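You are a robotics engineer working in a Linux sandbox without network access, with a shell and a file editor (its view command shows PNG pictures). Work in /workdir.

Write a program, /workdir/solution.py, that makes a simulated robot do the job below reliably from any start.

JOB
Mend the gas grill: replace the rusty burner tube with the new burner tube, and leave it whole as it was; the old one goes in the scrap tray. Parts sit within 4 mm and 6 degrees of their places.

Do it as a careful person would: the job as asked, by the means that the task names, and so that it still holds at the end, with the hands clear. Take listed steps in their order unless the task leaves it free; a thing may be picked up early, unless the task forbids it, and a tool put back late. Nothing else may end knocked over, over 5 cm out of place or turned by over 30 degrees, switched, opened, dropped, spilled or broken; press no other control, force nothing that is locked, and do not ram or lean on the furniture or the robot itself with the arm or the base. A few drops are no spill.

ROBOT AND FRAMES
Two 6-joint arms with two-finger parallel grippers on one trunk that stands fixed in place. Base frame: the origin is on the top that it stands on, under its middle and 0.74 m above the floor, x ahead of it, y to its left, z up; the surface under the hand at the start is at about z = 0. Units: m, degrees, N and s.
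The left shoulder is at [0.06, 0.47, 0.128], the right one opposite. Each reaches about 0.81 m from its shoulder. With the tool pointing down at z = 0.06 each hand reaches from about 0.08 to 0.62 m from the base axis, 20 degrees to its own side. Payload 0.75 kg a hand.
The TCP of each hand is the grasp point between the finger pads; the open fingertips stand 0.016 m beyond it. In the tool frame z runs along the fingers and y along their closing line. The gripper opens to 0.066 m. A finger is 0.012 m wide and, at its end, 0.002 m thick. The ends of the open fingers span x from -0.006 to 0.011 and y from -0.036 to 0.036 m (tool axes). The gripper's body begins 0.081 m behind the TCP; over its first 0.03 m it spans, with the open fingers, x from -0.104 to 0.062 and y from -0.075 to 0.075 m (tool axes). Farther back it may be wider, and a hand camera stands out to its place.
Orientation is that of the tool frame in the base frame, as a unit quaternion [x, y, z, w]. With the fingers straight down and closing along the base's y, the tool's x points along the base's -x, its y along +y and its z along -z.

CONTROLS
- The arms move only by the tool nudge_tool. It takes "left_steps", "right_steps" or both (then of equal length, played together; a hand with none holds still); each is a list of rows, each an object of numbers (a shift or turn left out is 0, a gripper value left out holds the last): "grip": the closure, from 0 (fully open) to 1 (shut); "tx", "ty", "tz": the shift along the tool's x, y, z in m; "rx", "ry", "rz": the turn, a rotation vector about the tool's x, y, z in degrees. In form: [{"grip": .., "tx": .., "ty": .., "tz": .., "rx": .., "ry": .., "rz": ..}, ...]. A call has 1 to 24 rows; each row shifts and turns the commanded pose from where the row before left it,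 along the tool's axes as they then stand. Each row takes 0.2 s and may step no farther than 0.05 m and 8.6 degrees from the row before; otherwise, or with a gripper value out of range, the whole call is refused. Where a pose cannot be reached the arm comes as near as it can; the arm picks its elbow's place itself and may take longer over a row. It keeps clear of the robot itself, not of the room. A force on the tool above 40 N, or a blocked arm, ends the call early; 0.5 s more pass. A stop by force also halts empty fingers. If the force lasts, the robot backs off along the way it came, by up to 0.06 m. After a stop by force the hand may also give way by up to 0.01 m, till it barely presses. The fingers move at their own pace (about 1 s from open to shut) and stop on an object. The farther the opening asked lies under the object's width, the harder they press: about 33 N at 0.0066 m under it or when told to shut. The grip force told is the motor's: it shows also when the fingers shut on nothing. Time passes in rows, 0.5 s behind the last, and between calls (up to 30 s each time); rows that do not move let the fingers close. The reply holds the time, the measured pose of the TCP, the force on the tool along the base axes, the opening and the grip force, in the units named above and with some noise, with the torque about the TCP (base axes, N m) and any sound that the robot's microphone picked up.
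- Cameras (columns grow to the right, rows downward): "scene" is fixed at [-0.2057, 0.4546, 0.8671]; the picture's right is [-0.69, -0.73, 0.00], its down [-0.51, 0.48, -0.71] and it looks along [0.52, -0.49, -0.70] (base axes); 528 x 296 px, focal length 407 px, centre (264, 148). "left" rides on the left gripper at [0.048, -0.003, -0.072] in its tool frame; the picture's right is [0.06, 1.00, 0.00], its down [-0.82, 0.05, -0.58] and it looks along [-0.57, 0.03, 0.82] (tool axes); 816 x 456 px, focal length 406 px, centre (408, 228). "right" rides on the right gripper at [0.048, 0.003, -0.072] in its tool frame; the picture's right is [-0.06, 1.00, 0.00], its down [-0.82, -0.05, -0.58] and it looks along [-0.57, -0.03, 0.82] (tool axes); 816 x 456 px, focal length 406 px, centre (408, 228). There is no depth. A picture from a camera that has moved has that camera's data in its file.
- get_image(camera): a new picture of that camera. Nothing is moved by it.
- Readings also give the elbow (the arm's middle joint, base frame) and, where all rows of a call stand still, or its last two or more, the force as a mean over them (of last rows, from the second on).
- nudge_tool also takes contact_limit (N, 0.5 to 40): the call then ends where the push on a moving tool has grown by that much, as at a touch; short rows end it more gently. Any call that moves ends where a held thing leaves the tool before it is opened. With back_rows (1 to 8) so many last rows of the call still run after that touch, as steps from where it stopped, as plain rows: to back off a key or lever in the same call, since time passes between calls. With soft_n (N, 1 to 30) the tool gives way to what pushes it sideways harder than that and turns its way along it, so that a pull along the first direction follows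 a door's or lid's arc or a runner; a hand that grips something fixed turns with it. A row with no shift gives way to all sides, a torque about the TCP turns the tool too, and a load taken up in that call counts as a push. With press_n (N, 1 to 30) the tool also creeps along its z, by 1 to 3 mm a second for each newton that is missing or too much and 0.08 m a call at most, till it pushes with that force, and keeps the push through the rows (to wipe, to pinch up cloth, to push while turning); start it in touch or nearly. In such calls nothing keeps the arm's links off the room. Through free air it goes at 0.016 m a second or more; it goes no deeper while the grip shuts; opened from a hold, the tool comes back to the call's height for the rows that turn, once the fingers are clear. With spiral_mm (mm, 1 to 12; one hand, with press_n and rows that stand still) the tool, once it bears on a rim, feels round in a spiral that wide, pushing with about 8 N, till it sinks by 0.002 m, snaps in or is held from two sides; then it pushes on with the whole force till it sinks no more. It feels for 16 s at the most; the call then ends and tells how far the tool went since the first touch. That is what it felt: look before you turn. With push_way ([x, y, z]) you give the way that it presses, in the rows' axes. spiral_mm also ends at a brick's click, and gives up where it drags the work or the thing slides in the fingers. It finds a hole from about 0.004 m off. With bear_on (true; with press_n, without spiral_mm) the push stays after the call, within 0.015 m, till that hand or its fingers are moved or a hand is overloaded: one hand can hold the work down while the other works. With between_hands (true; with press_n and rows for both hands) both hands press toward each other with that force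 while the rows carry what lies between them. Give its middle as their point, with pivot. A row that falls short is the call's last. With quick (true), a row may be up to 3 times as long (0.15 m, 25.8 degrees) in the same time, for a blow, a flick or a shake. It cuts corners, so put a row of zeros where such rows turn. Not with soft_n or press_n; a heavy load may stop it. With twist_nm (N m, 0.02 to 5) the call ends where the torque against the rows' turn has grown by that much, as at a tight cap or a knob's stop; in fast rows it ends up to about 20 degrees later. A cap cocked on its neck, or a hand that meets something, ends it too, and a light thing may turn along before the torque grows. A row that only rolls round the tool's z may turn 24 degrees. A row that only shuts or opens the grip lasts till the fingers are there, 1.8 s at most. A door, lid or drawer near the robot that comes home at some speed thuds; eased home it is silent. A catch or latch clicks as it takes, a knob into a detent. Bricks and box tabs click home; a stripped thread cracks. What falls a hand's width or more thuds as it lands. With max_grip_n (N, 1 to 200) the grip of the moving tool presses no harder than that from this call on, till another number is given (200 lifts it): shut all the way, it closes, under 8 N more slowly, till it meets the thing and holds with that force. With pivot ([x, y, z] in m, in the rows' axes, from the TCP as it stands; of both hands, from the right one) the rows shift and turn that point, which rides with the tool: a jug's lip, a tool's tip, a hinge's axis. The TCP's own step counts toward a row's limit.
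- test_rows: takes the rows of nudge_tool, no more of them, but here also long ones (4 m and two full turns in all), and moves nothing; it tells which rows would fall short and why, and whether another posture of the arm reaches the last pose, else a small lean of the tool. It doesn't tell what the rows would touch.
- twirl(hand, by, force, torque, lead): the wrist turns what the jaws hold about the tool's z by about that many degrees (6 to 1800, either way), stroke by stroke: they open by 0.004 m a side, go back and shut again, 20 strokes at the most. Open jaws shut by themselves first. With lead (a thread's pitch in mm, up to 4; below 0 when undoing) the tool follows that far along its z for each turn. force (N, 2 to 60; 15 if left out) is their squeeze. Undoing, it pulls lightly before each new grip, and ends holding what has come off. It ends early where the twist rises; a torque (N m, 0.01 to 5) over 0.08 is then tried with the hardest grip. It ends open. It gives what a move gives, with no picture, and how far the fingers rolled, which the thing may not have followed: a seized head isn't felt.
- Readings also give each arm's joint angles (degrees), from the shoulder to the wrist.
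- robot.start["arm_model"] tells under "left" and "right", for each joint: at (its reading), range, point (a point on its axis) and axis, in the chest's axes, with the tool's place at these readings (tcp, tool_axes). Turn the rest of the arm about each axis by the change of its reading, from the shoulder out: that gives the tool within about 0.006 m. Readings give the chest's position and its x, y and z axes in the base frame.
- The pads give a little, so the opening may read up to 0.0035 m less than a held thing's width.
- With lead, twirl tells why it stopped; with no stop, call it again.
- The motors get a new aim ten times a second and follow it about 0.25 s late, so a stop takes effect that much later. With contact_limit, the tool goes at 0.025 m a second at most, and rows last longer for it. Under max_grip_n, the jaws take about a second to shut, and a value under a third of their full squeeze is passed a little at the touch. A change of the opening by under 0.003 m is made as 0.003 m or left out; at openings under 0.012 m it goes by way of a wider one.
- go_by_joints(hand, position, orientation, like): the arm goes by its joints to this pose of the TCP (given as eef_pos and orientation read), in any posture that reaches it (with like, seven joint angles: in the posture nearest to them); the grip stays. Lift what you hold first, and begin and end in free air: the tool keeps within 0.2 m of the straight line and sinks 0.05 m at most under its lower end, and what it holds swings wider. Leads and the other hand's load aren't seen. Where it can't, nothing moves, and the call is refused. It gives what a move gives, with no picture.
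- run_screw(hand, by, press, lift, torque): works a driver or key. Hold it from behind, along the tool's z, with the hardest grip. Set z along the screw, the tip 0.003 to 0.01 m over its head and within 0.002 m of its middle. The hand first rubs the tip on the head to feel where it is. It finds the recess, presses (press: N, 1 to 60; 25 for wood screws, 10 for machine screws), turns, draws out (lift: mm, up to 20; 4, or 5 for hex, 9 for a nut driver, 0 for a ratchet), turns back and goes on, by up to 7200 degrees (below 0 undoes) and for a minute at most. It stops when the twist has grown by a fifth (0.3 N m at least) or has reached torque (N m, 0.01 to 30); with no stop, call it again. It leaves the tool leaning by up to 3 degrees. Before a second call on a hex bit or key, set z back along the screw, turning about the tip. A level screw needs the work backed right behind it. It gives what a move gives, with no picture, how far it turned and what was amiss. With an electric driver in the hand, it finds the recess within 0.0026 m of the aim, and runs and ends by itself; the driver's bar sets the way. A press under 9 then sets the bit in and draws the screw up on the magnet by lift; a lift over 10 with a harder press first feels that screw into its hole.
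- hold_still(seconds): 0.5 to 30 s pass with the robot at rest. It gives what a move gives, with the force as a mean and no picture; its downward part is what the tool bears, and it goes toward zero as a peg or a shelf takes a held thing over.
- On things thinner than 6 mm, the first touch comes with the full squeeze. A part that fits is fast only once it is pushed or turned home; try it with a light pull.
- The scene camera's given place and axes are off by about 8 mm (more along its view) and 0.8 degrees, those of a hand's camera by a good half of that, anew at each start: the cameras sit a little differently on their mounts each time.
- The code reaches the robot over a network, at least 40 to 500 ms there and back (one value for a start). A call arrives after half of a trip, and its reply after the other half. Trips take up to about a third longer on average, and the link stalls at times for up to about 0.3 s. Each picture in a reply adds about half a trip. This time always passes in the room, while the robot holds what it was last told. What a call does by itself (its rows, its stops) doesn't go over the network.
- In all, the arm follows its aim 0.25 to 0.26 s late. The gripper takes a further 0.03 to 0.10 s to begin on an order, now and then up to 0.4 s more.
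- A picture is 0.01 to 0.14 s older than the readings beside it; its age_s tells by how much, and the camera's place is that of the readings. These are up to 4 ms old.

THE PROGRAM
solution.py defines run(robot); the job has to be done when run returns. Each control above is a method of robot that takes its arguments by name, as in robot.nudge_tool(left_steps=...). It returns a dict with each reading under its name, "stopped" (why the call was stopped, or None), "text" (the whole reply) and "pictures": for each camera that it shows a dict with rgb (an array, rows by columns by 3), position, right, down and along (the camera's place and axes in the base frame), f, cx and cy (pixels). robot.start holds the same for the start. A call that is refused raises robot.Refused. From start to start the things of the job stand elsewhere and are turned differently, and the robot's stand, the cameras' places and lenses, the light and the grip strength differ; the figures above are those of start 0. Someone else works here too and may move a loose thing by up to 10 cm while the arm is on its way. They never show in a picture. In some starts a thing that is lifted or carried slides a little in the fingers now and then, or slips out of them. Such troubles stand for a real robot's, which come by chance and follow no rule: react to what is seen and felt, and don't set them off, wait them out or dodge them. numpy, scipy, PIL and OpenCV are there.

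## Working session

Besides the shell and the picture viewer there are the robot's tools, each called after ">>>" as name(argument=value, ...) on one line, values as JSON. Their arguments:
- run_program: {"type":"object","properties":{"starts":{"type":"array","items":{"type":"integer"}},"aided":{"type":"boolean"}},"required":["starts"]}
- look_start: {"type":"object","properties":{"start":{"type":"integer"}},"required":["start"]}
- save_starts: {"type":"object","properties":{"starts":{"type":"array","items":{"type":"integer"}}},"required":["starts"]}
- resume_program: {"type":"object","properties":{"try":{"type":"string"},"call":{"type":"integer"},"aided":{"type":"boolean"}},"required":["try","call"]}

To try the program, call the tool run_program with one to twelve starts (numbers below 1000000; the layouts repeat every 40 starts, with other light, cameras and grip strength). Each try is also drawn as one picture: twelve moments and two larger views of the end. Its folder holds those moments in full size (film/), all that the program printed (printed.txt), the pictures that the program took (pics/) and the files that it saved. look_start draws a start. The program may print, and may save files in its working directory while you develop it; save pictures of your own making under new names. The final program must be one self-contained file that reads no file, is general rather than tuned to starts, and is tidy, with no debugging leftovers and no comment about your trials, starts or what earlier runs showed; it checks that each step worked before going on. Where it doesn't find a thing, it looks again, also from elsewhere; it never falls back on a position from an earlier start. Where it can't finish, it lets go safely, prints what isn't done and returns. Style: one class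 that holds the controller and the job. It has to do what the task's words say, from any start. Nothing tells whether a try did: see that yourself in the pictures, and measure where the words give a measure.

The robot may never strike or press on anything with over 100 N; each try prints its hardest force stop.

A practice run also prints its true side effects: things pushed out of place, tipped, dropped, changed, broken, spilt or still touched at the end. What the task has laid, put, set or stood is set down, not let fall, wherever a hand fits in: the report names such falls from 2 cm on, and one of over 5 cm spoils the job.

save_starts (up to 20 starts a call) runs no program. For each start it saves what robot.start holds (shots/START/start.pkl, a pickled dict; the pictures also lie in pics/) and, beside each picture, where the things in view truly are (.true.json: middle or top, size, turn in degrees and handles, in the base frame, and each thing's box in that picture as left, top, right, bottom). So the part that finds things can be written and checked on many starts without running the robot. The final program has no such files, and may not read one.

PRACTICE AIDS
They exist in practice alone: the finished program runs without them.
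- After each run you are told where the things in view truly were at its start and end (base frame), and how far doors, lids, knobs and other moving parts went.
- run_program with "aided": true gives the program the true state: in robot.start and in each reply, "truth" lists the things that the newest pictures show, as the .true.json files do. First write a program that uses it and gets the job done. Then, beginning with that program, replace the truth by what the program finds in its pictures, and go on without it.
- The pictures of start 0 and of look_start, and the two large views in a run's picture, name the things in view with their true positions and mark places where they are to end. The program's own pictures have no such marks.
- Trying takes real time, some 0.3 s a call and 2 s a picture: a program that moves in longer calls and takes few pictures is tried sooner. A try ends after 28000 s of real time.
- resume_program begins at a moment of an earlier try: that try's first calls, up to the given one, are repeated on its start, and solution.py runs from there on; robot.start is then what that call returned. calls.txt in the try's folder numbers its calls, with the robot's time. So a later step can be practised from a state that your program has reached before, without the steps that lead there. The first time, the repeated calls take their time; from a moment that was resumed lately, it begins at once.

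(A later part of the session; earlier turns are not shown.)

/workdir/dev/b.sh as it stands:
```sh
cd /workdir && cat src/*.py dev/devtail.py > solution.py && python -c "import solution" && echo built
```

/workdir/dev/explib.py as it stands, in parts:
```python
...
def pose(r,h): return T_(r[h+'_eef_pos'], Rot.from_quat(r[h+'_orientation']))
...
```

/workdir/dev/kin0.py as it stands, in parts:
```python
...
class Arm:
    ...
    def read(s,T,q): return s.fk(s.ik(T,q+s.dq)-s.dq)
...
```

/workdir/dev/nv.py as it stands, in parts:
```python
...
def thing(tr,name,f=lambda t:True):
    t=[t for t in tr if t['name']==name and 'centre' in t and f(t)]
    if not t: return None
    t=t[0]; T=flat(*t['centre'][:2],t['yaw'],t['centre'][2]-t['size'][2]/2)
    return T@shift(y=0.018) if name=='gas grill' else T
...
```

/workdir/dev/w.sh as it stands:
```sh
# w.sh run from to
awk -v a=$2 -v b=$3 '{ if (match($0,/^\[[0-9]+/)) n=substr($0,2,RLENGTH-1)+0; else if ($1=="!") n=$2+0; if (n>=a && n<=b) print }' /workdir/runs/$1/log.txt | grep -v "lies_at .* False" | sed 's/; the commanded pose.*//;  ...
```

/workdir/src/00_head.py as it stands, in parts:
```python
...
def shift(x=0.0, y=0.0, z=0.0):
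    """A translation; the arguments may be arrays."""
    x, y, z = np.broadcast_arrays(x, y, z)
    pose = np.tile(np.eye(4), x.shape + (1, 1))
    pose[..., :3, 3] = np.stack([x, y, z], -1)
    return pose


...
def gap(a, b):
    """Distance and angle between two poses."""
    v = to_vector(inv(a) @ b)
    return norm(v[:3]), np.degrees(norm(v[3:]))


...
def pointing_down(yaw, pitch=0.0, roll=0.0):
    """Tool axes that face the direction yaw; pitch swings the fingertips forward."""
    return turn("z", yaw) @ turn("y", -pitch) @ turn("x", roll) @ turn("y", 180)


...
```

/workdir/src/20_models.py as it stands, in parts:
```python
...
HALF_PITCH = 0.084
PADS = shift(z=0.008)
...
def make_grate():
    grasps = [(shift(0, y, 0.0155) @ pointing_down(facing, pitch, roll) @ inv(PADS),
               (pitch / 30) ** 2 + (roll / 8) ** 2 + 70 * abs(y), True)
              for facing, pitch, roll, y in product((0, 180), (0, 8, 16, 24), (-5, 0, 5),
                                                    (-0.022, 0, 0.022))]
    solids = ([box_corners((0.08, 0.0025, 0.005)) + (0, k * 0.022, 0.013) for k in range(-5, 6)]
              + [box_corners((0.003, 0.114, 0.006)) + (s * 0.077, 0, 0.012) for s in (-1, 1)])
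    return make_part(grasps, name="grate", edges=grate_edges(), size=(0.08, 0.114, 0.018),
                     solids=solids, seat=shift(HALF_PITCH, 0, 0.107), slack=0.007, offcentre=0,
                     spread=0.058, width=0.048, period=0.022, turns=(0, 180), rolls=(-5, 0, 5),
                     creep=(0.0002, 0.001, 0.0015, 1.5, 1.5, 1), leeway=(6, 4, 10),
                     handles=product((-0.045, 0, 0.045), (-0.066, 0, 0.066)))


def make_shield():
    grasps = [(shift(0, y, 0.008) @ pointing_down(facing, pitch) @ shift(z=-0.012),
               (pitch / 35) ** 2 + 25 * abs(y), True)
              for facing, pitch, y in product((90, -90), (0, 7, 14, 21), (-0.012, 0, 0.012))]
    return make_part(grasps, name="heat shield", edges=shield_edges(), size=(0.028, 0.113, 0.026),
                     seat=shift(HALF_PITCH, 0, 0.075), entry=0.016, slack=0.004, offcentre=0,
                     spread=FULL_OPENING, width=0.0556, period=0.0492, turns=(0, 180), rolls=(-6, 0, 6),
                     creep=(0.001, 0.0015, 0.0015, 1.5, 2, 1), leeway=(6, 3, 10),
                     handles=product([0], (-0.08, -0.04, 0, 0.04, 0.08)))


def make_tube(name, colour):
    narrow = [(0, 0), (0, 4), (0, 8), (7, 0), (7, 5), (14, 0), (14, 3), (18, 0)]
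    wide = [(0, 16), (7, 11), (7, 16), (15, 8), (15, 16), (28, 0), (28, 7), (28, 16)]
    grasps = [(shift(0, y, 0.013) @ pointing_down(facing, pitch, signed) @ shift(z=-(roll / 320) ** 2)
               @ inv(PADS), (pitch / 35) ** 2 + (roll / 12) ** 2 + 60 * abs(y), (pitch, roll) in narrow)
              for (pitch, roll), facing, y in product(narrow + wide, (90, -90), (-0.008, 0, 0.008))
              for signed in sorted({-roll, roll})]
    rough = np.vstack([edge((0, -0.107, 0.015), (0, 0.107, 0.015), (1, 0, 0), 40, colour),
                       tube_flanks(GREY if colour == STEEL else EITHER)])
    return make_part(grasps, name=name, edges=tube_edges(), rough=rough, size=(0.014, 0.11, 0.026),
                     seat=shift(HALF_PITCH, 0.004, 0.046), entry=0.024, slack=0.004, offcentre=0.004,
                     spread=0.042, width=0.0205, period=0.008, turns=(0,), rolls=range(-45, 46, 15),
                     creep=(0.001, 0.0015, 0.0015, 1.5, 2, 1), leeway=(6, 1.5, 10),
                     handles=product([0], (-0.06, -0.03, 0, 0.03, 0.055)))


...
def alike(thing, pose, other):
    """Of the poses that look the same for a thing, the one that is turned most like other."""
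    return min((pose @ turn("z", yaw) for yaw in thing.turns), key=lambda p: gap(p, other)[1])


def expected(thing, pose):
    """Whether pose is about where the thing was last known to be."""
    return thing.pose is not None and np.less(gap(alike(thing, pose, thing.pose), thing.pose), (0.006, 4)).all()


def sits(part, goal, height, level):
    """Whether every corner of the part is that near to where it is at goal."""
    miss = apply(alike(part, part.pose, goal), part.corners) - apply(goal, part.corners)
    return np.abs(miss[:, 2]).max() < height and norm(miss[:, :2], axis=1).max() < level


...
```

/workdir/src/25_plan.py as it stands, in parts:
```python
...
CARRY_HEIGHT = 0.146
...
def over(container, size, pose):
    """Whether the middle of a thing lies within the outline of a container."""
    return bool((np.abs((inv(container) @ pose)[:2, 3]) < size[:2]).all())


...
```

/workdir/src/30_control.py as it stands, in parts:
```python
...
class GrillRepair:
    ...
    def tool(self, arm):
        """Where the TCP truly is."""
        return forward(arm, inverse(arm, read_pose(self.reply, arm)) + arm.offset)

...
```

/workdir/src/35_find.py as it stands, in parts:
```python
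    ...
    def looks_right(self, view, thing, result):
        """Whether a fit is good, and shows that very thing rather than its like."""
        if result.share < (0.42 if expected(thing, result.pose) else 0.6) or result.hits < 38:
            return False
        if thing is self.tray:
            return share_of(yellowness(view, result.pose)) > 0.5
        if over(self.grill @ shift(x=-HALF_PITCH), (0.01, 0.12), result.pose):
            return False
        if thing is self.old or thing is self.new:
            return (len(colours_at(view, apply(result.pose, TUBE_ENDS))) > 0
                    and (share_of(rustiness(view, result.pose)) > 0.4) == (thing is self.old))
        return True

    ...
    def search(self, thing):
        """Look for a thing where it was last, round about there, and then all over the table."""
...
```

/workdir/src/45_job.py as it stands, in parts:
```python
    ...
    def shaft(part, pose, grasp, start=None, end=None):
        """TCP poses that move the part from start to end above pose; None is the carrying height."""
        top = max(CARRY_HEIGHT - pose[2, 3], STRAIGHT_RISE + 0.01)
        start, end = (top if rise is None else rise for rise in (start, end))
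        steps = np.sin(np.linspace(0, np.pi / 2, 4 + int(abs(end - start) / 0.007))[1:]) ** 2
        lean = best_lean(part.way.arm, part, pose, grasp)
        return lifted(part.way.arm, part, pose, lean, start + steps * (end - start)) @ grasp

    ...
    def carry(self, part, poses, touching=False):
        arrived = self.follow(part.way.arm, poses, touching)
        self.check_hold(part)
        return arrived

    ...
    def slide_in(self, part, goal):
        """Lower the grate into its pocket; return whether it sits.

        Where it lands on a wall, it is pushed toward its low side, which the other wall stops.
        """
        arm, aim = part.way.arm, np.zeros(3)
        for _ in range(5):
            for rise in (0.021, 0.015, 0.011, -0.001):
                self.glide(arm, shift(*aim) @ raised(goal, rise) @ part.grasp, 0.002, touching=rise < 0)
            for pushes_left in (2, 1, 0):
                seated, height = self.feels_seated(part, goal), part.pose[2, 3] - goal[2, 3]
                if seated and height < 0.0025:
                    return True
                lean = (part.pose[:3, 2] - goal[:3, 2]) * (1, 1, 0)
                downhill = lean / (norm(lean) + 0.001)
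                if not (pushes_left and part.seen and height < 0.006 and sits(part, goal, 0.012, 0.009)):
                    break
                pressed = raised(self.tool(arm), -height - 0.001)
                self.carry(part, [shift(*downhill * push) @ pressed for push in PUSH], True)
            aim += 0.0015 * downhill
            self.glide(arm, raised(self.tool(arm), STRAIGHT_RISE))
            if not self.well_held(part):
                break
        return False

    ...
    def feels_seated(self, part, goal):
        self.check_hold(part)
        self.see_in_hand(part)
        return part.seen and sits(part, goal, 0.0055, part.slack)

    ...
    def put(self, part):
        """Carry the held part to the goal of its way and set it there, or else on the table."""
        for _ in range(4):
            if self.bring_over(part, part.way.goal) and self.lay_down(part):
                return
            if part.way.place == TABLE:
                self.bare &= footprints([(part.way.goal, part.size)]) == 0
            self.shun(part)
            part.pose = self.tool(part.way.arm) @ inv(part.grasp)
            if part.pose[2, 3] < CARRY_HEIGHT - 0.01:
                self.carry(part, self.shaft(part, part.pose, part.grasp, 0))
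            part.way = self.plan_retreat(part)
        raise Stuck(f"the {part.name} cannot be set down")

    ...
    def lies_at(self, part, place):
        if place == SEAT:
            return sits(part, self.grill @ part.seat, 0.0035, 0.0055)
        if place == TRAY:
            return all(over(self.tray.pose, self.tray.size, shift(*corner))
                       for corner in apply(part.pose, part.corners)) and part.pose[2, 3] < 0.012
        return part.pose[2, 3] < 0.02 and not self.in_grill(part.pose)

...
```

```bash
cd /workdir/dev && grep -E "recognise grate True|lies_at grate" ../runs/021_start111/log.txt | tail -14 | sed 's/  */ /g' | cut -c1-200; echo; bash w.sh 021_start107 325 362 200 | grep -v settle; echo; grep -B3 -A3 "^   !" ../runs/021_start113/log.txt | sed 's/  */ /g' | cut -c1-260; grep -B3 -A4 "recognise new tube False" ../runs/021_start116/log.txt ../runs/021_start107/log.txt -h | sed 's/  */ /g' | cut -c1-200
```

```text
[277 v61] lies_at grate seat False 
[281 v62] recognise grate True 0.91/138 (0.438 0.574 -0.001 yaw -89 tilt 0.0) [ 0.2 -0.2 -0.1 -0. 0.3 -0. ] TRUE err [ 6.3 -2.6 -1.3] yaw -0 tilt 0
[284 v63] recognise grate True 0.78/92 (0.438 0.575 -0.001 yaw -89 tilt 0.2) [-0.9 -0.5 -0.2 0.1 -0.2 0.1] TRUE err [ 5.7 -1.7 -1.5] yaw -0 tilt 0
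[320 v68] recognise grate True 0.61/51 (0.352 0.190 0.129 yaw -81 tilt 2.5) [-81.5 -24.2 21.9 0.5 4.4 1.4] TRUE err [-31.7 23. 64.9] yaw -0 tilt 28
[320 v68] lies_at grate seat False [-76.9 -27.4 23.5 1.2 3.5 0.8]
[358 v79] recognise grate True 0.53/88 (0.338 0.332 0.108 yaw -83 tilt 0.6) [-141.5 6.7 -26.1 -1.5 -2.7 -1.5] TRUE err [-28. 49.3 1.3] yaw -2 tilt 0
[358 v79] lies_at grate seat False [-219.9 -22.3 6.3 -0.3 0.8 -0.7]
[361 v80] recognise grate True 0.47/60 (0.338 0.334 0.107 yaw -82 tilt 0.3) [-1.6 0.5 -1. 0.2 0.3 0.5] TRUE err [-27.7 50.9 0.3] yaw -1 tilt 0
[400 v91] recognise grate True 0.61/38 (0.338 0.334 0.108 yaw -83 tilt 0.5) [-0.2 -0.4 0.9 -0.1 -0.2 -0.5] TRUE err [-28.2 51.1 1.1] yaw -2 tilt 0
[400 v91] lies_at grate seat False [-221.7 -22.2 6.2 -0.2 0.9 -0.7]
[437 v102] recognise grate True 0.67/47 (0.336 0.338 0.109 yaw -82 tilt 0.7) [-4.4 -1.6 0.9 -0.7 0.2 0.3] TRUE err [-30.2 55.3 2. ] yaw -1 tilt 0
[437 v102] lies_at grate seat False [-226.1 -23.7 7.2 -0.8 1.1 -0.4]
[440 v103] recognise grate True 0.45/57 (0.338 0.337 0.107 yaw -82 tilt 0.6) [ 1.4 2. -1.9 0.7 -0.3 0.2] TRUE err [-28.1 54.2 0.2] yaw -1 tilt 0
[443 v104] recognise grate True 0.46/55 (0.338 0.338 0.107 yaw -82 tilt 0.3) [-1. -0.2 -0. 0. 0.2 0.1] TRUE err [-28.4 55.1 0.1] yaw -1 tilt 0

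[329 v76] grip True 0.69/80 op 0.0484
[330 v77] in hand 0.75/67 op 0.0484 slide [-0.1 0.3 0.2 0. 0.3 0.2] skew 0.0 at (0.436 0.573 -0.000 yaw 90 tilt 0.6) F [-0.2 1.2 2.6] TRUE err [-3.8 4.2 -0.2] yaw 1 tilt 0
[333 v78] in hand 0.76/68 op 0.0484 slide [-0. 0. -0.1 -0.1 -0.1 0.1] skew 0.0 at (0.435 0.575 0.141 yaw 90 tilt 1.0) F [ 0.6 -0.4 -6.6] TRUE err [-4.4 4.1 0.5] yaw 1 tilt 1
[339 v79] in hand 0.82/94 0.60/27 op 0.0482 slide [-9.5 -0.3 -9.4 -1.4 30.4 0.5] skew 26.9 at [-13.8 -1.9 23.7 -1.2 32.3 0.9] F [-0.2 2.4 -4.9] TRUE err [3.2 7.3 2.1] yaw 1 tilt 32
[339 v79] grill_stays True 0.82/94 0.60/27 0.73/15 [-0.3 -0.1 -0.3 -0. 0. 0. ]
[341 v79] RETREAT grate 2.8 (0.435 0.575 0.000 yaw -90 tilt 0.0)
 ! 342 nudge_tool stopped in row 11 (left hand): the held thing left the tool
[343 v79] touch miss(grill axes) [-0.7 0.1 0.6] [ 0.2 -0. 0.2] F [ 0.1 2.7 -0.4]
[347 v80] recognise grate True 0.79/155 (0.385 0.219 0.117 yaw -124 tilt 1.1) [ 37.3 -10.8 -61. 0.6 -1.9 -17.1] TRUE err [-0.6 4.7 -1.2] yaw 1 tilt 1
[350 v81] search_grill 0.86/74 0.72/229 [0. 0. 0. 0. 0. 0.] [-0.9 0. -0.9 -0.2 0.4 -0. ]
[350 v81] PLAN grate seat -> seat left 0.2 (-0 p0 r0 y0) (0.329 0.107 0.108 yaw -114 tilt 0.3)
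[353 v82] recognise grate True 0.85/113 (0.387 0.221 0.118 yaw -124 tilt 1.4) [-2.1 0. 1.4 -0.6 -0.6 -0.4] TRUE err [0.8 6.4 0.2] yaw 1 tilt 1
[356 v83] recognise grate True 0.84/99 (0.387 0.221 0.118 yaw -124 tilt 1.4) [-0.4 0.2 -0.1 -0.1 -0.3 -0.1] TRUE err [1.2 6.7 0.1] yaw 1 tilt 1
[360 v83] grip True 0.84/99 op 0.0484
[361 v84] in hand 0.85/72 op 0.0484 slide [ 0.1 0.4 0.2 0.3 -0.3 0.3] skew 0.0 at [-127.3 4.3 10.5 -1. -0.1 -9.8] F [-1.4 0.4 4. ] TRUE err [ 0.6 6.5 -0.3] yaw 1 tilt 1

[88 v23] lies_at grate table True 
[88 v23] lies_at heat shield table False 
[88 v23] PLAN heat shield table -> table right 1.5 (+90 p14 r0 y-1) (0.345 -0.505 0.000 yaw -105 tilt 0.0)
 ! 90 nudge_tool None ["right hand out of reach, approached as far as the arm can: row 11 (row 11: the arm would meet the robot's body; short by 0.005 m and 3.0 degrees)"]
[90 v23] lies_at heat shield table False 
[90 v23] PLAN heat shield table -> table right 1.5 (+90 p0 r0 y-0) (0.330 -0.490 0.000 yaw -105 tilt 0.0)
[93 v24] recognise heat shield True 0.96/125 (0.279 -0.011 0.075 yaw -99 tilt 0.1) [ 0.2 -0.1 0.5 -0. -0.1 0. ] TRUE err [ 4. -0.4 0.5] yaw 0 tilt 0
[164 v38] lies_at new tube seat False 
[164 v38] PLAN new tube seat -> seat right 3.2 (+90 p0 r0 y0) (0.262 -0.059 0.045 yaw -135 tilt 0.2)
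[167 v39] recognise new tube True 0.94/165 (0.337 -0.342 0.000 yaw -88 tilt 0.5) [ 0.8 -1.2 0.1 -0.3 -0.1 0. ] TRUE err [-0.6 -1.9 0.3] yaw 0 tilt 0
[170 v40] recognise new tube False 0.87/38 
[175 v41] recognise new tube True 0.83/208 (0.263 -0.289 -0.000 yaw -94 tilt 0.5) [-55.2 -71.9 -1.1 0.1 0.3 -5.9] TRUE err [ 0.5 -2.3 -0.2] yaw 0 tilt 0
[175 v41] lies_at new tube seat False 
[175 v41] PLAN new tube seat -> seat right 0.8 (+90 p0 r4 y-0) (0.262 -0.059 0.045 yaw -135 tilt 0.2)
[178 v42] recognise new tube True 0.94/172 (0.263 -0.289 0.001 yaw -94 tilt 0.4) [-0.6 -0. 1. -0.1 -0.2 -0.1] TRUE err [ 0.6 -1.8 0.8] yaw -0 tilt 0
--
[184 v44] lies_at new tube seat False 
[184 v44] PLAN new tube seat -> table right 6.8 (+90 p7 r5 y-0) (0.180 -0.115 0.000 yaw 135 tilt 0.0)
[188 v45] recognise new tube True 0.93/154 (0.435 -0.114 -0.001 yaw -97 tilt 0.1) [ 5.3 0.1 -0.8 0.1 -0. -0. ] TRUE err [ 5.2 3.9 -1.1] yaw 1 tilt 0
[191 v46] recognise new tube False 0.81/39 
[196 v47] recognise new tube True 0.76/207 (0.360 -0.069 -0.001 yaw -100 tilt 0.6) [-35.4 -80.8 -0.5 0.1 0.6 -3. ] TRUE err [ 4.5 3.1 -1.4] yaw 1 tilt 0
[196 v47] lies_at new tube seat False 
[196 v47] PLAN new tube seat -> table right 9.6 (+90 p0 r16 y8) (0.210 -0.085 0.000 yaw -120 tilt 0.0)
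[199 v48] recognise new tube True 0.94/172 (0.360 -0.068 -0.001 yaw -100 tilt 0.2) [-0.4 0.5 0.8 -0.1 -0.7 -0. ] TRUE err [ 5.2 3.6 -0.5] yaw 1 tilt 0
```

```bash
cd /workdir/dev && cat > s2.py <<'E'
import sys,re,glob
for d in sorted(sum((glob.glob(f'/workdir/runs/{a}*') for a in sys.argv[1:]),[])):
    try: L=open(d+'/log.txt').read().split('\n')
    except: continue
    p=''; k=0
    for i,l in enumerate(L):
        m=re.search(r'PLAN (\w+)',l)
        if m: p=m[1]; k=0
        if 'left the tool' in l and l.startswith('   !'): print(d.split('/')[-1],p,'LOST after look',k,l[:60])
        m=re.search(r'^\[(\d+) v\d+\]  in hand.*op ([\d.]+) slide \[(.*?)\]',l)
        if m:
            k+=1; v=[float(x) for x in m[3].split()]
            if (abs(v[2])>2.5 or abs(v[0])>3 or abs(v[1])>3 or max(map(abs,v[3:]))>5) and 'touch' not in L[i-1]: print(d.split('/')[-1],p,'call',m[1],'look',k,m[2],v)
E
python s2.py 019 020 021 026
```

```text
019_start42 grate call 79 look 3 0.0484 [-5.3, -0.0, -6.5, -0.1, -2.1, -0.0]
019_start42 heat call 110 look 3 0.0556 [-0.1, -0.1, -6.8, -0.8, 0.1, 0.1]
019_start42 heat call 282 look 3 0.0556 [0.0, -0.2, -5.4, -0.5, 0.2, 0.0]
019_start42 grate call 321 look 3 0.0484 [0.9, 0.0, -4.4, -0.4, 1.9, 0.2]
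019_start45 heat call 127 look 1 0.0556 [0.1, -0.3, -7.0, -0.8, 0.0, -0.1]
019_start45 heat LOST after look 1    ! 138 nudge_tool stopped in row 10 (left hand): the held 
019_start45 rusty call 321 look 4 0.0205 [-0.9, -0.1, -2.6, 0.5, 6.5, -1.2]
019_start45 rusty call 326 look 1 0.0205 [0.5, 0.3, -2.7, 0.8, 0.9, -0.3]
019_start45 rusty call 382 look 1 0.0205 [-0.0, 2.4, -4.4, 7.4, -4.0, -1.6]
019_start45 grate call 520 look 3 0.0484 [6.2, 0.3, -6.4, 1.2, -1.3, -0.0]
019_start49 heat call 309 look 2 0.0558 [-0.0, -0.1, -4.7, -0.4, -0.1, -0.3]
019_start53 grate call 77 look 2 0.0483 [0.6, 0.1, -0.1, 0.3, -6.7, 0.3]
019_start53 rusty call 144 look 3 0.0208 [1.7, 0.4, -0.1, 0.4, -8.0, 0.1]
019_start53 rusty LOST after look 1    ! 170 nudge_tool stopped in row 11 (right hand): the held
019_start53 grate LOST after look 9    ! 374 nudge_tool stopped in row 6 (left hand): the held t
019_start53 grate LOST after look 0    ! 377 nudge_tool stopped in row 10 (left hand): the held 
019_start53 grate LOST after look 7    ! 487 nudge_tool stopped in row 10 (left hand): the held 
019_start53 grate LOST after look 0    ! 490 nudge_tool stopped in row 14 (left hand): the held 
019_start62 heat call 112 look 3 0.0554 [-0.1, -0.2, -8.2, -0.9, 0.4, -0.2]
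019_start62 rusty call 142 look 2 0.0208 [-9.8, -4.9, 6.3, -28.4, 48.0, -10.0]
019_start62 rusty LOST after look 1    ! 179 nudge_tool stopped in row 13 (right hand): the held
019_start65 grate call 400 look 12 0.0482 [4.2, 0.1, -0.3, -0.4, -0.7, -0.1]
019_start72 grate call 80 look 3 0.0484 [-4.4, -0.0, -4.2, 0.2, 3.1, 0.1]
019_start72 grate call 323 look 3 0.0484 [2.9, 0.1, -5.7, 0.6, -0.5, 0.1]
019_start72 grate LOST after look 0    ! 353 nudge_tool stopped in row 13 (left hand): the held 
020_start100 new call 167 look 1 0.0208 [0.5, -0.6, 2.7, 0.2, 0.5, -0.2]
020_start104 heat LOST after look 1    ! 103 nudge_tool stopped in row 9 (left hand): the held t
020_start104 new LOST after look 1    ! 253 nudge_tool stopped in row 22 (left hand): the held 
020_start104 grate LOST after look 1    ! 352 nudge_tool stopped in row 8 (left hand): the held t
020_start84 grate LOST after look 2    ! 81 nudge_tool stopped in row 7 (left hand): the held th
020_start84 heat LOST after look 1    ! 201 nudge_tool stopped in row 11 (right hand): the held
020_start84 heat call 229 look 3 0.0556 [-0.1, -0.4, -4.2, -0.9, -0.1, -0.0]
020_start88 grate LOST after look 1    ! 270 nudge_tool stopped in row 14 (left hand): the held 
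020_start92 grate call 81 look 3 0.0484 [-0.9, 0.1, -5.6, 0.5, 3.8, 0.2]
020_start94 grate call 82 look 3 0.0485 [-0.9, 0.2, -5.4, 0.1, 3.2, 0.2]
020_start94 new call 225 look 5 0.0207 [0.9, 1.2, -2.5, 4.3, -5.9, -0.6]
020_start94 heat call 294 look 2 0.0559 [-0.1, -0.2, -5.0, -0.4, -0.0, 0.3]
020_start94 grate call 337 look 3 0.0485 [-0.3, -0.1, -3.7, -0.2, 0.8, 0.4]
021_start106 rusty call 172 look 4 0.0206 [-1.1, 0.2, -0.7, 0.3, 5.1, 0.2]
021_start106 heat LOST after look 1    ! 267 nudge_tool stopped in row 9 (left hand): the held t
021_start107 grate LOST after look 3    ! 83 nudge_tool stopped in row 21 (left hand): the held t
021_start107 heat LOST after look 1    ! 278 nudge_tool stopped in row 11 (left hand): the held 
021_start107 heat call 303 look 3 0.0556 [-0.6, -2.4, -3.3, -1.9, -0.2, -0.5]
021_start107 grate call 339 look 3 0.0482 [-9.5, -0.3, -9.4, -1.4, 30.4, 0.5]
021_start107 grate LOST after look 3    ! 342 nudge_tool stopped in row 11 (left hand): the held 
021_start111 grate LOST after look 2    ! 454 nudge_tool stopped in row 15 (left hand): the held 
021_start117 heat call 112 look 3 0.0557 [-0.0, 0.0, -2.9, -0.1, 0.2, 0.0]
021_start117 grate call 250 look 2 0.0485 [-0.1, -0.4, -4.3, -0.2, 0.5, 0.7]
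021_start118 grate call 94 look 3 0.0485 [-0.2, -0.0, -6.9, -0.1, 0.3, 0.2]
021_start118 heat call 128 look 3 0.0556 [0.0, -0.7, -4.3, -2.4, -0.0, 0.0]
021_start118 heat call 237 look 3 0.0556 [-0.1, -0.8, -4.1, -3.1, 0.4, 0.0]
021_start118 grate call 276 look 3 0.0485 [-0.1, -0.2, -6.3, -0.4, 0.9, -0.0]
026_start111 grate LOST after look 28    ! 388 nudge_tool stopped in row 4 (left hand): the held t
026_start94 grate call 237 look 13 0.0485 [1.9, -0.0, -0.9, 0.1, -5.3, 0.2]
```

```bash
cd /workdir/dev && bash w.sh 020_start84 70 90 200 | grep -v settle; echo; bash w.sh 021_start107 70 90 200 | grep -v settle; echo; for r in 020_start104:103 020_start104:352 020_start88:270 021_start106:267 021_start107:278 020_start84:201; do n=${r#*:}; bash w.sh ${r%:*} $((n-3)) $((n+6)) 170 | grep -E "in hand|!|recog"; done; sed -n '79,84p' ../runs/020_start84/calls.txt | cut -c1-200
```

```text
[73 v19] grip True 0.76/82 op 0.0484
[74 v20] in hand 0.71/60 op 0.0484 slide [-0. -0.4 -0.4 -0.1 -0. 0.2] skew 0.0 at [-1.9 -3.2 0.6 -0.2 -0.4 0.1] F [-0.8 2. 3.2] TRUE err [-7.8 4. 0.6] yaw 1 tilt 0
[77 v21] in hand 0.78/64 op 0.0484 slide [-0. -0. -0.2 -0. 0. -0. ] skew 0.0 at [-1.6 0.3 31.6 -0. 0.4 0.3] F [ 0.9 -0.4 -5.8] TRUE err [-7.2 4.7 1.2] yaw 1 tilt 0
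 ! 81 nudge_tool stopped in row 7 (left hand): the held thing left the tool
[82 v21] touch miss [0. 0. 0.1] F [-0.3 0. -0.1]
[86 v22] recognise grate True 0.96/41 (0.429 0.402 -0.002 yaw -3 tilt 1.2) [ -8. 22.2 -148.4 0.8 1.5 21. ] TRUE err [-9.2 2.9 -1.6] yaw 1 tilt 0
[86 v22] lies_at grate table True 
[86 v22] PLAN heat shield table -> table right 2.2 (+90 p21 r0 y-1) (0.165 -0.205 0.000 yaw -15 tilt 0.0)

[70 v18] grip True 0.87/101 op 0.0484
[71 v19] in hand 0.85/75 op 0.0484 slide [-0. 1. 0.4 0.2 0.1 0.2] skew 0.0 at [-0.3 -2.4 0.8 -0.1 -0.3 0. ] F [-1.8 1. 0.5] TRUE err [1.9 5.3 0.8] yaw 1 tilt 0
[74 v20] in hand 0.87/76 op 0.0484 slide [ 0. 0.1 -0.1 0.3 -0.1 -0.1] skew 0.0 at [-0.9 -2.8 29.9 -0.6 0.5 -0.2] F [ 0.5 -0.7 -6. ] TRUE err [2.9 5.3 0.8] yaw 0 tilt 1
[81 v21] in hand 0.84/74 op 0.0484 slide [-0. -0. -0.2 -0.1 0. 0.1] skew 0.0 at (0.434 0.574 0.138 yaw 90 tilt 2.3) F [-1.3 0. -4.2] TRUE err [-4.1 5. 0.6] yaw 1 tilt 3
 ! 83 nudge_tool stopped in row 21 (left hand): the held thing left the tool
[84 v21] touch miss(grill axes) [-0.1 -0. -0. ] [ 0. -0. -0.] F [-1.4 0.8 -1.6]
[88 v22] recognise grate True 0.85/136 (0.434 0.576 0.001 yaw 90 tilt 0.7) [ 1.7 1.5 -17.2 0.3 0.8 -0.1] TRUE err [-5.5 6.9 0.6] yaw 1 tilt 0
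[88 v22] lies_at grate table True 
[88 v22] PLAN heat shield table -> table left 3.3 (+90 p21 r0 y-13) (0.105 0.215 0.000 yaw 165 tilt 0.0)

[101 v26] in hand 0.93/128 op 0.0556 slide [-0. 0.6 0.1 0.2 0. 0.1] skew 0.0 at [ 1. -1.1 1.2 -0.1 -0. -0. ] F [ 1.4 -1.7 0.2] TRUE err [-3.9 -2.6 1.2] yaw -0 tilt 0
 ! 103 nudge_tool stopped in row 9 (left hand): the held thing left the tool
[108 v27] recognise heat shield True 0.93/111 (0.458 0.133 0.077 yaw -57 tilt 0.2) [-0.3 -0.7 0.4 -0.1 -0. 0.2] TRUE err [-3.6 -2.7 1.6] yaw -1 tilt 0
[350 v79] in hand 0.87/82 op 0.0484 slide [ 0.1 -0.1 0.6 0. -0.3 -0.3] skew 0.0 at (0.125 0.125 0.002 yaw -135 tilt 1.2) F [ 0.6 -0.5 5.6] TRUE err [-1.1 3.2 1.8] yaw -1 
 ! 352 nudge_tool stopped in row 8 (left hand): the held thing left the tool
[357 v80] recognise grate True 0.94/127 (0.126 0.125 0.002 yaw -135 tilt 0.3) [-0.4 0.7 0. 0.1 1.1 0.3] TRUE err [-2.5 0.9 1.8] yaw -1 tilt 0
[268 v58] in hand 0.80/75 op 0.0484 slide [ 0.1 -0.6 0.1 0. -0.2 0.2] skew 0.0 at (0.423 0.468 0.001 yaw -0 tilt 0.3) F [1.9 0.3 0.3] TRUE err [-0.4 2.1 0.8] yaw 1 tilt 0
 ! 270 nudge_tool stopped in row 14 (left hand): the held thing left the tool
[275 v59] recognise grate True 0.92/122 (0.421 0.467 0.001 yaw 1 tilt 0.2) [-1.7 -1.4 0.4 0.2 0.3 1.4] TRUE err [-0.1 0.7 1.2] yaw 0 tilt 0
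[265 v63] in hand 0.96/145 op 0.0556 slide [-0.1 -0.6 -0.7 -0. 0.2 0.3] skew 0.0 at (0.087 0.198 0.000 yaw 166 tilt 0.4) F [0.9 2.2 1.4] TRUE err [7.9 2.4 0.3] yaw 0 tilt
 ! 267 nudge_tool stopped in row 9 (left hand): the held thing left the tool
[272 v64] recognise heat shield True 0.95/92 (0.087 0.197 0.001 yaw 166 tilt 0.5) [-0.7 0.9 0.8 -0.1 0.1 -0.3] TRUE err [7.3 3.3 1.1] yaw -0 tilt 0
[276 v65] in hand 0.95/136 op 0.0556 slide [-1. 0.6 -0.8 0.1 0. 0. ] skew 0.0 at (0.103 0.215 0.002 yaw 165 tilt 0.5) F [-0.5 2.1 0.1] TRUE err [-0.8 -0.8 1.6] yaw 1 tilt
 ! 278 nudge_tool stopped in row 11 (left hand): the held thing left the tool
[283 v66] recognise heat shield True 0.97/87 (0.098 0.219 0.002 yaw 165 tilt 0.1) [ 5.6 -2.8 0.8 -0.3 0.3 0.2] TRUE err [-0.5 1.3 2.4] yaw 1 tilt 0
[199 v48] in hand 0.94/130 op 0.0556 slide [ 0.2 0.8 0.7 0. -0.2 0.1] skew 0.0 at (0.167 -0.204 0.000 yaw -15 tilt 0.4) F [-1.3 -0.7 7.8] TRUE err [-1.7 -1.4 0.3] yaw 1 t
 ! 201 nudge_tool stopped in row 11 (right hand): the held thing left the tool
[206 v49] recognise heat shield True 0.83/68 (0.167 -0.207 0.001 yaw -16 tilt 0.5) [ 0.6 -2.6 0.3 0.4 -0.8 -0.7] TRUE err [-3. -1.1 0.6] yaw 0 tilt 0
79 150.4 s nudge_tool
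80 154.2 s nudge_tool
81 156.6 s nudge_tool
82 157.9 s nudge_tool
83 159.5 s nudge_tool
84 161.9 s nudge_tool
```

```bash
cd /workdir && python - <<'E'
def sub(p,a,b):
    s=open(p).read(); assert s.count(a)==1,(p,a,s.count(a)); open(p,'w').write(s.replace(a,b))
m='src/20_models.py'; j='src/45_job.py'; f='src/35_find.py'
sub(m,'''    grasps = [(shift(0, y, 0.0155) @ pointing_down(facing, pitch, roll) @ inv(PADS),
               (pitch / 30) ** 2 + (roll / 8) ** 2 + 70 * abs(y), True)''','''    grasps = [(shift(0, y, 0.0155) @ pointing_down(facing, pitch, roll) @ shift(z=-0.004 - abs(roll) / 2500),
               (pitch / 30) ** 2 + (roll / 8) ** 2 + 70 * abs(y), True)''')
sub(m,"slack=0.007, offcentre=0,","offcentre=0,")
sub(m,"entry=0.016, slack=0.004,","entry=0.016,")
sub(m,"entry=0.024, slack=0.004,","entry=0.024,")
sub(m,'''    return thing.pose is not None and np.less(gap(alike(thing, pose, thing.pose), thing.pose), (0.006, 4)).all()''','''    last = thing.pose
    return last is not None and np.less(gap(alike(thing, pose, last), last), (0.006, 4)).all()''')
sub(m,'''def sits(part, goal, height, level):
    """Whether every corner of the part is that near to where it is at goal."""''','''def sits(part, goal, height, level=0.009):
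    """Whether every corner of the part is that near to where it is at goal."""''')
sub(j,"sits(part, goal, 0.0055, part.slack)","sits(part, goal, 0.0055)")
sub(j,"sits(part, goal, 0.012, 0.009)","sits(part, goal, 0.012, 0.012)")
sub(j,"sits(part, self.grill @ part.seat, 0.0035, 0.0055)","sits(part, self.grill @ part.seat, 0.0035)")
sub(j,'''            part.pose = self.tool(part.way.arm) @ inv(part.grasp)
            if part.pose[2, 3] < CARRY_HEIGHT - 0.01:
                self.carry(part, self.shaft(part, part.pose, part.grasp, 0))
''','''            part.pose = self.tool(part.way.arm) @ inv(part.aloft)
            if part.pose[2, 3] < CARRY_HEIGHT - 0.008:
                self.carry(part, self.shaft(part, part.pose, part.aloft, 0))
''')
sub(f,'''        if over(self.grill @ shift(x=-HALF_PITCH), (0.01, 0.12), result.pose):
            return False
''','''        x, _, z = (inv(self.grill) @ result.pose)[:3, 3]
        if x < -0.03 and 0.03 < z < 0.112:  # its twin in the other half of the grill
            return False
''')
E
grep -n "PADS" src/*.py
```

```text
src/20_models.py:5:PADS = shift(z=0.008)
src/20_models.py:152:               @ inv(PADS), (pitch / 35) ** 2 + (roll / 12) ** 2 + 60 * abs(y), (pitch, roll) in narrow)
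src/20_models.py:219:    pose, pads = view.tool @ part.held, view.tool @ PADS
src/20_models.py:248:    pads = shift(*(inv(held) @ PADS)[:3, 3])
```

```bash
cd /workdir && bash dev/b.sh
```

```text
built
```

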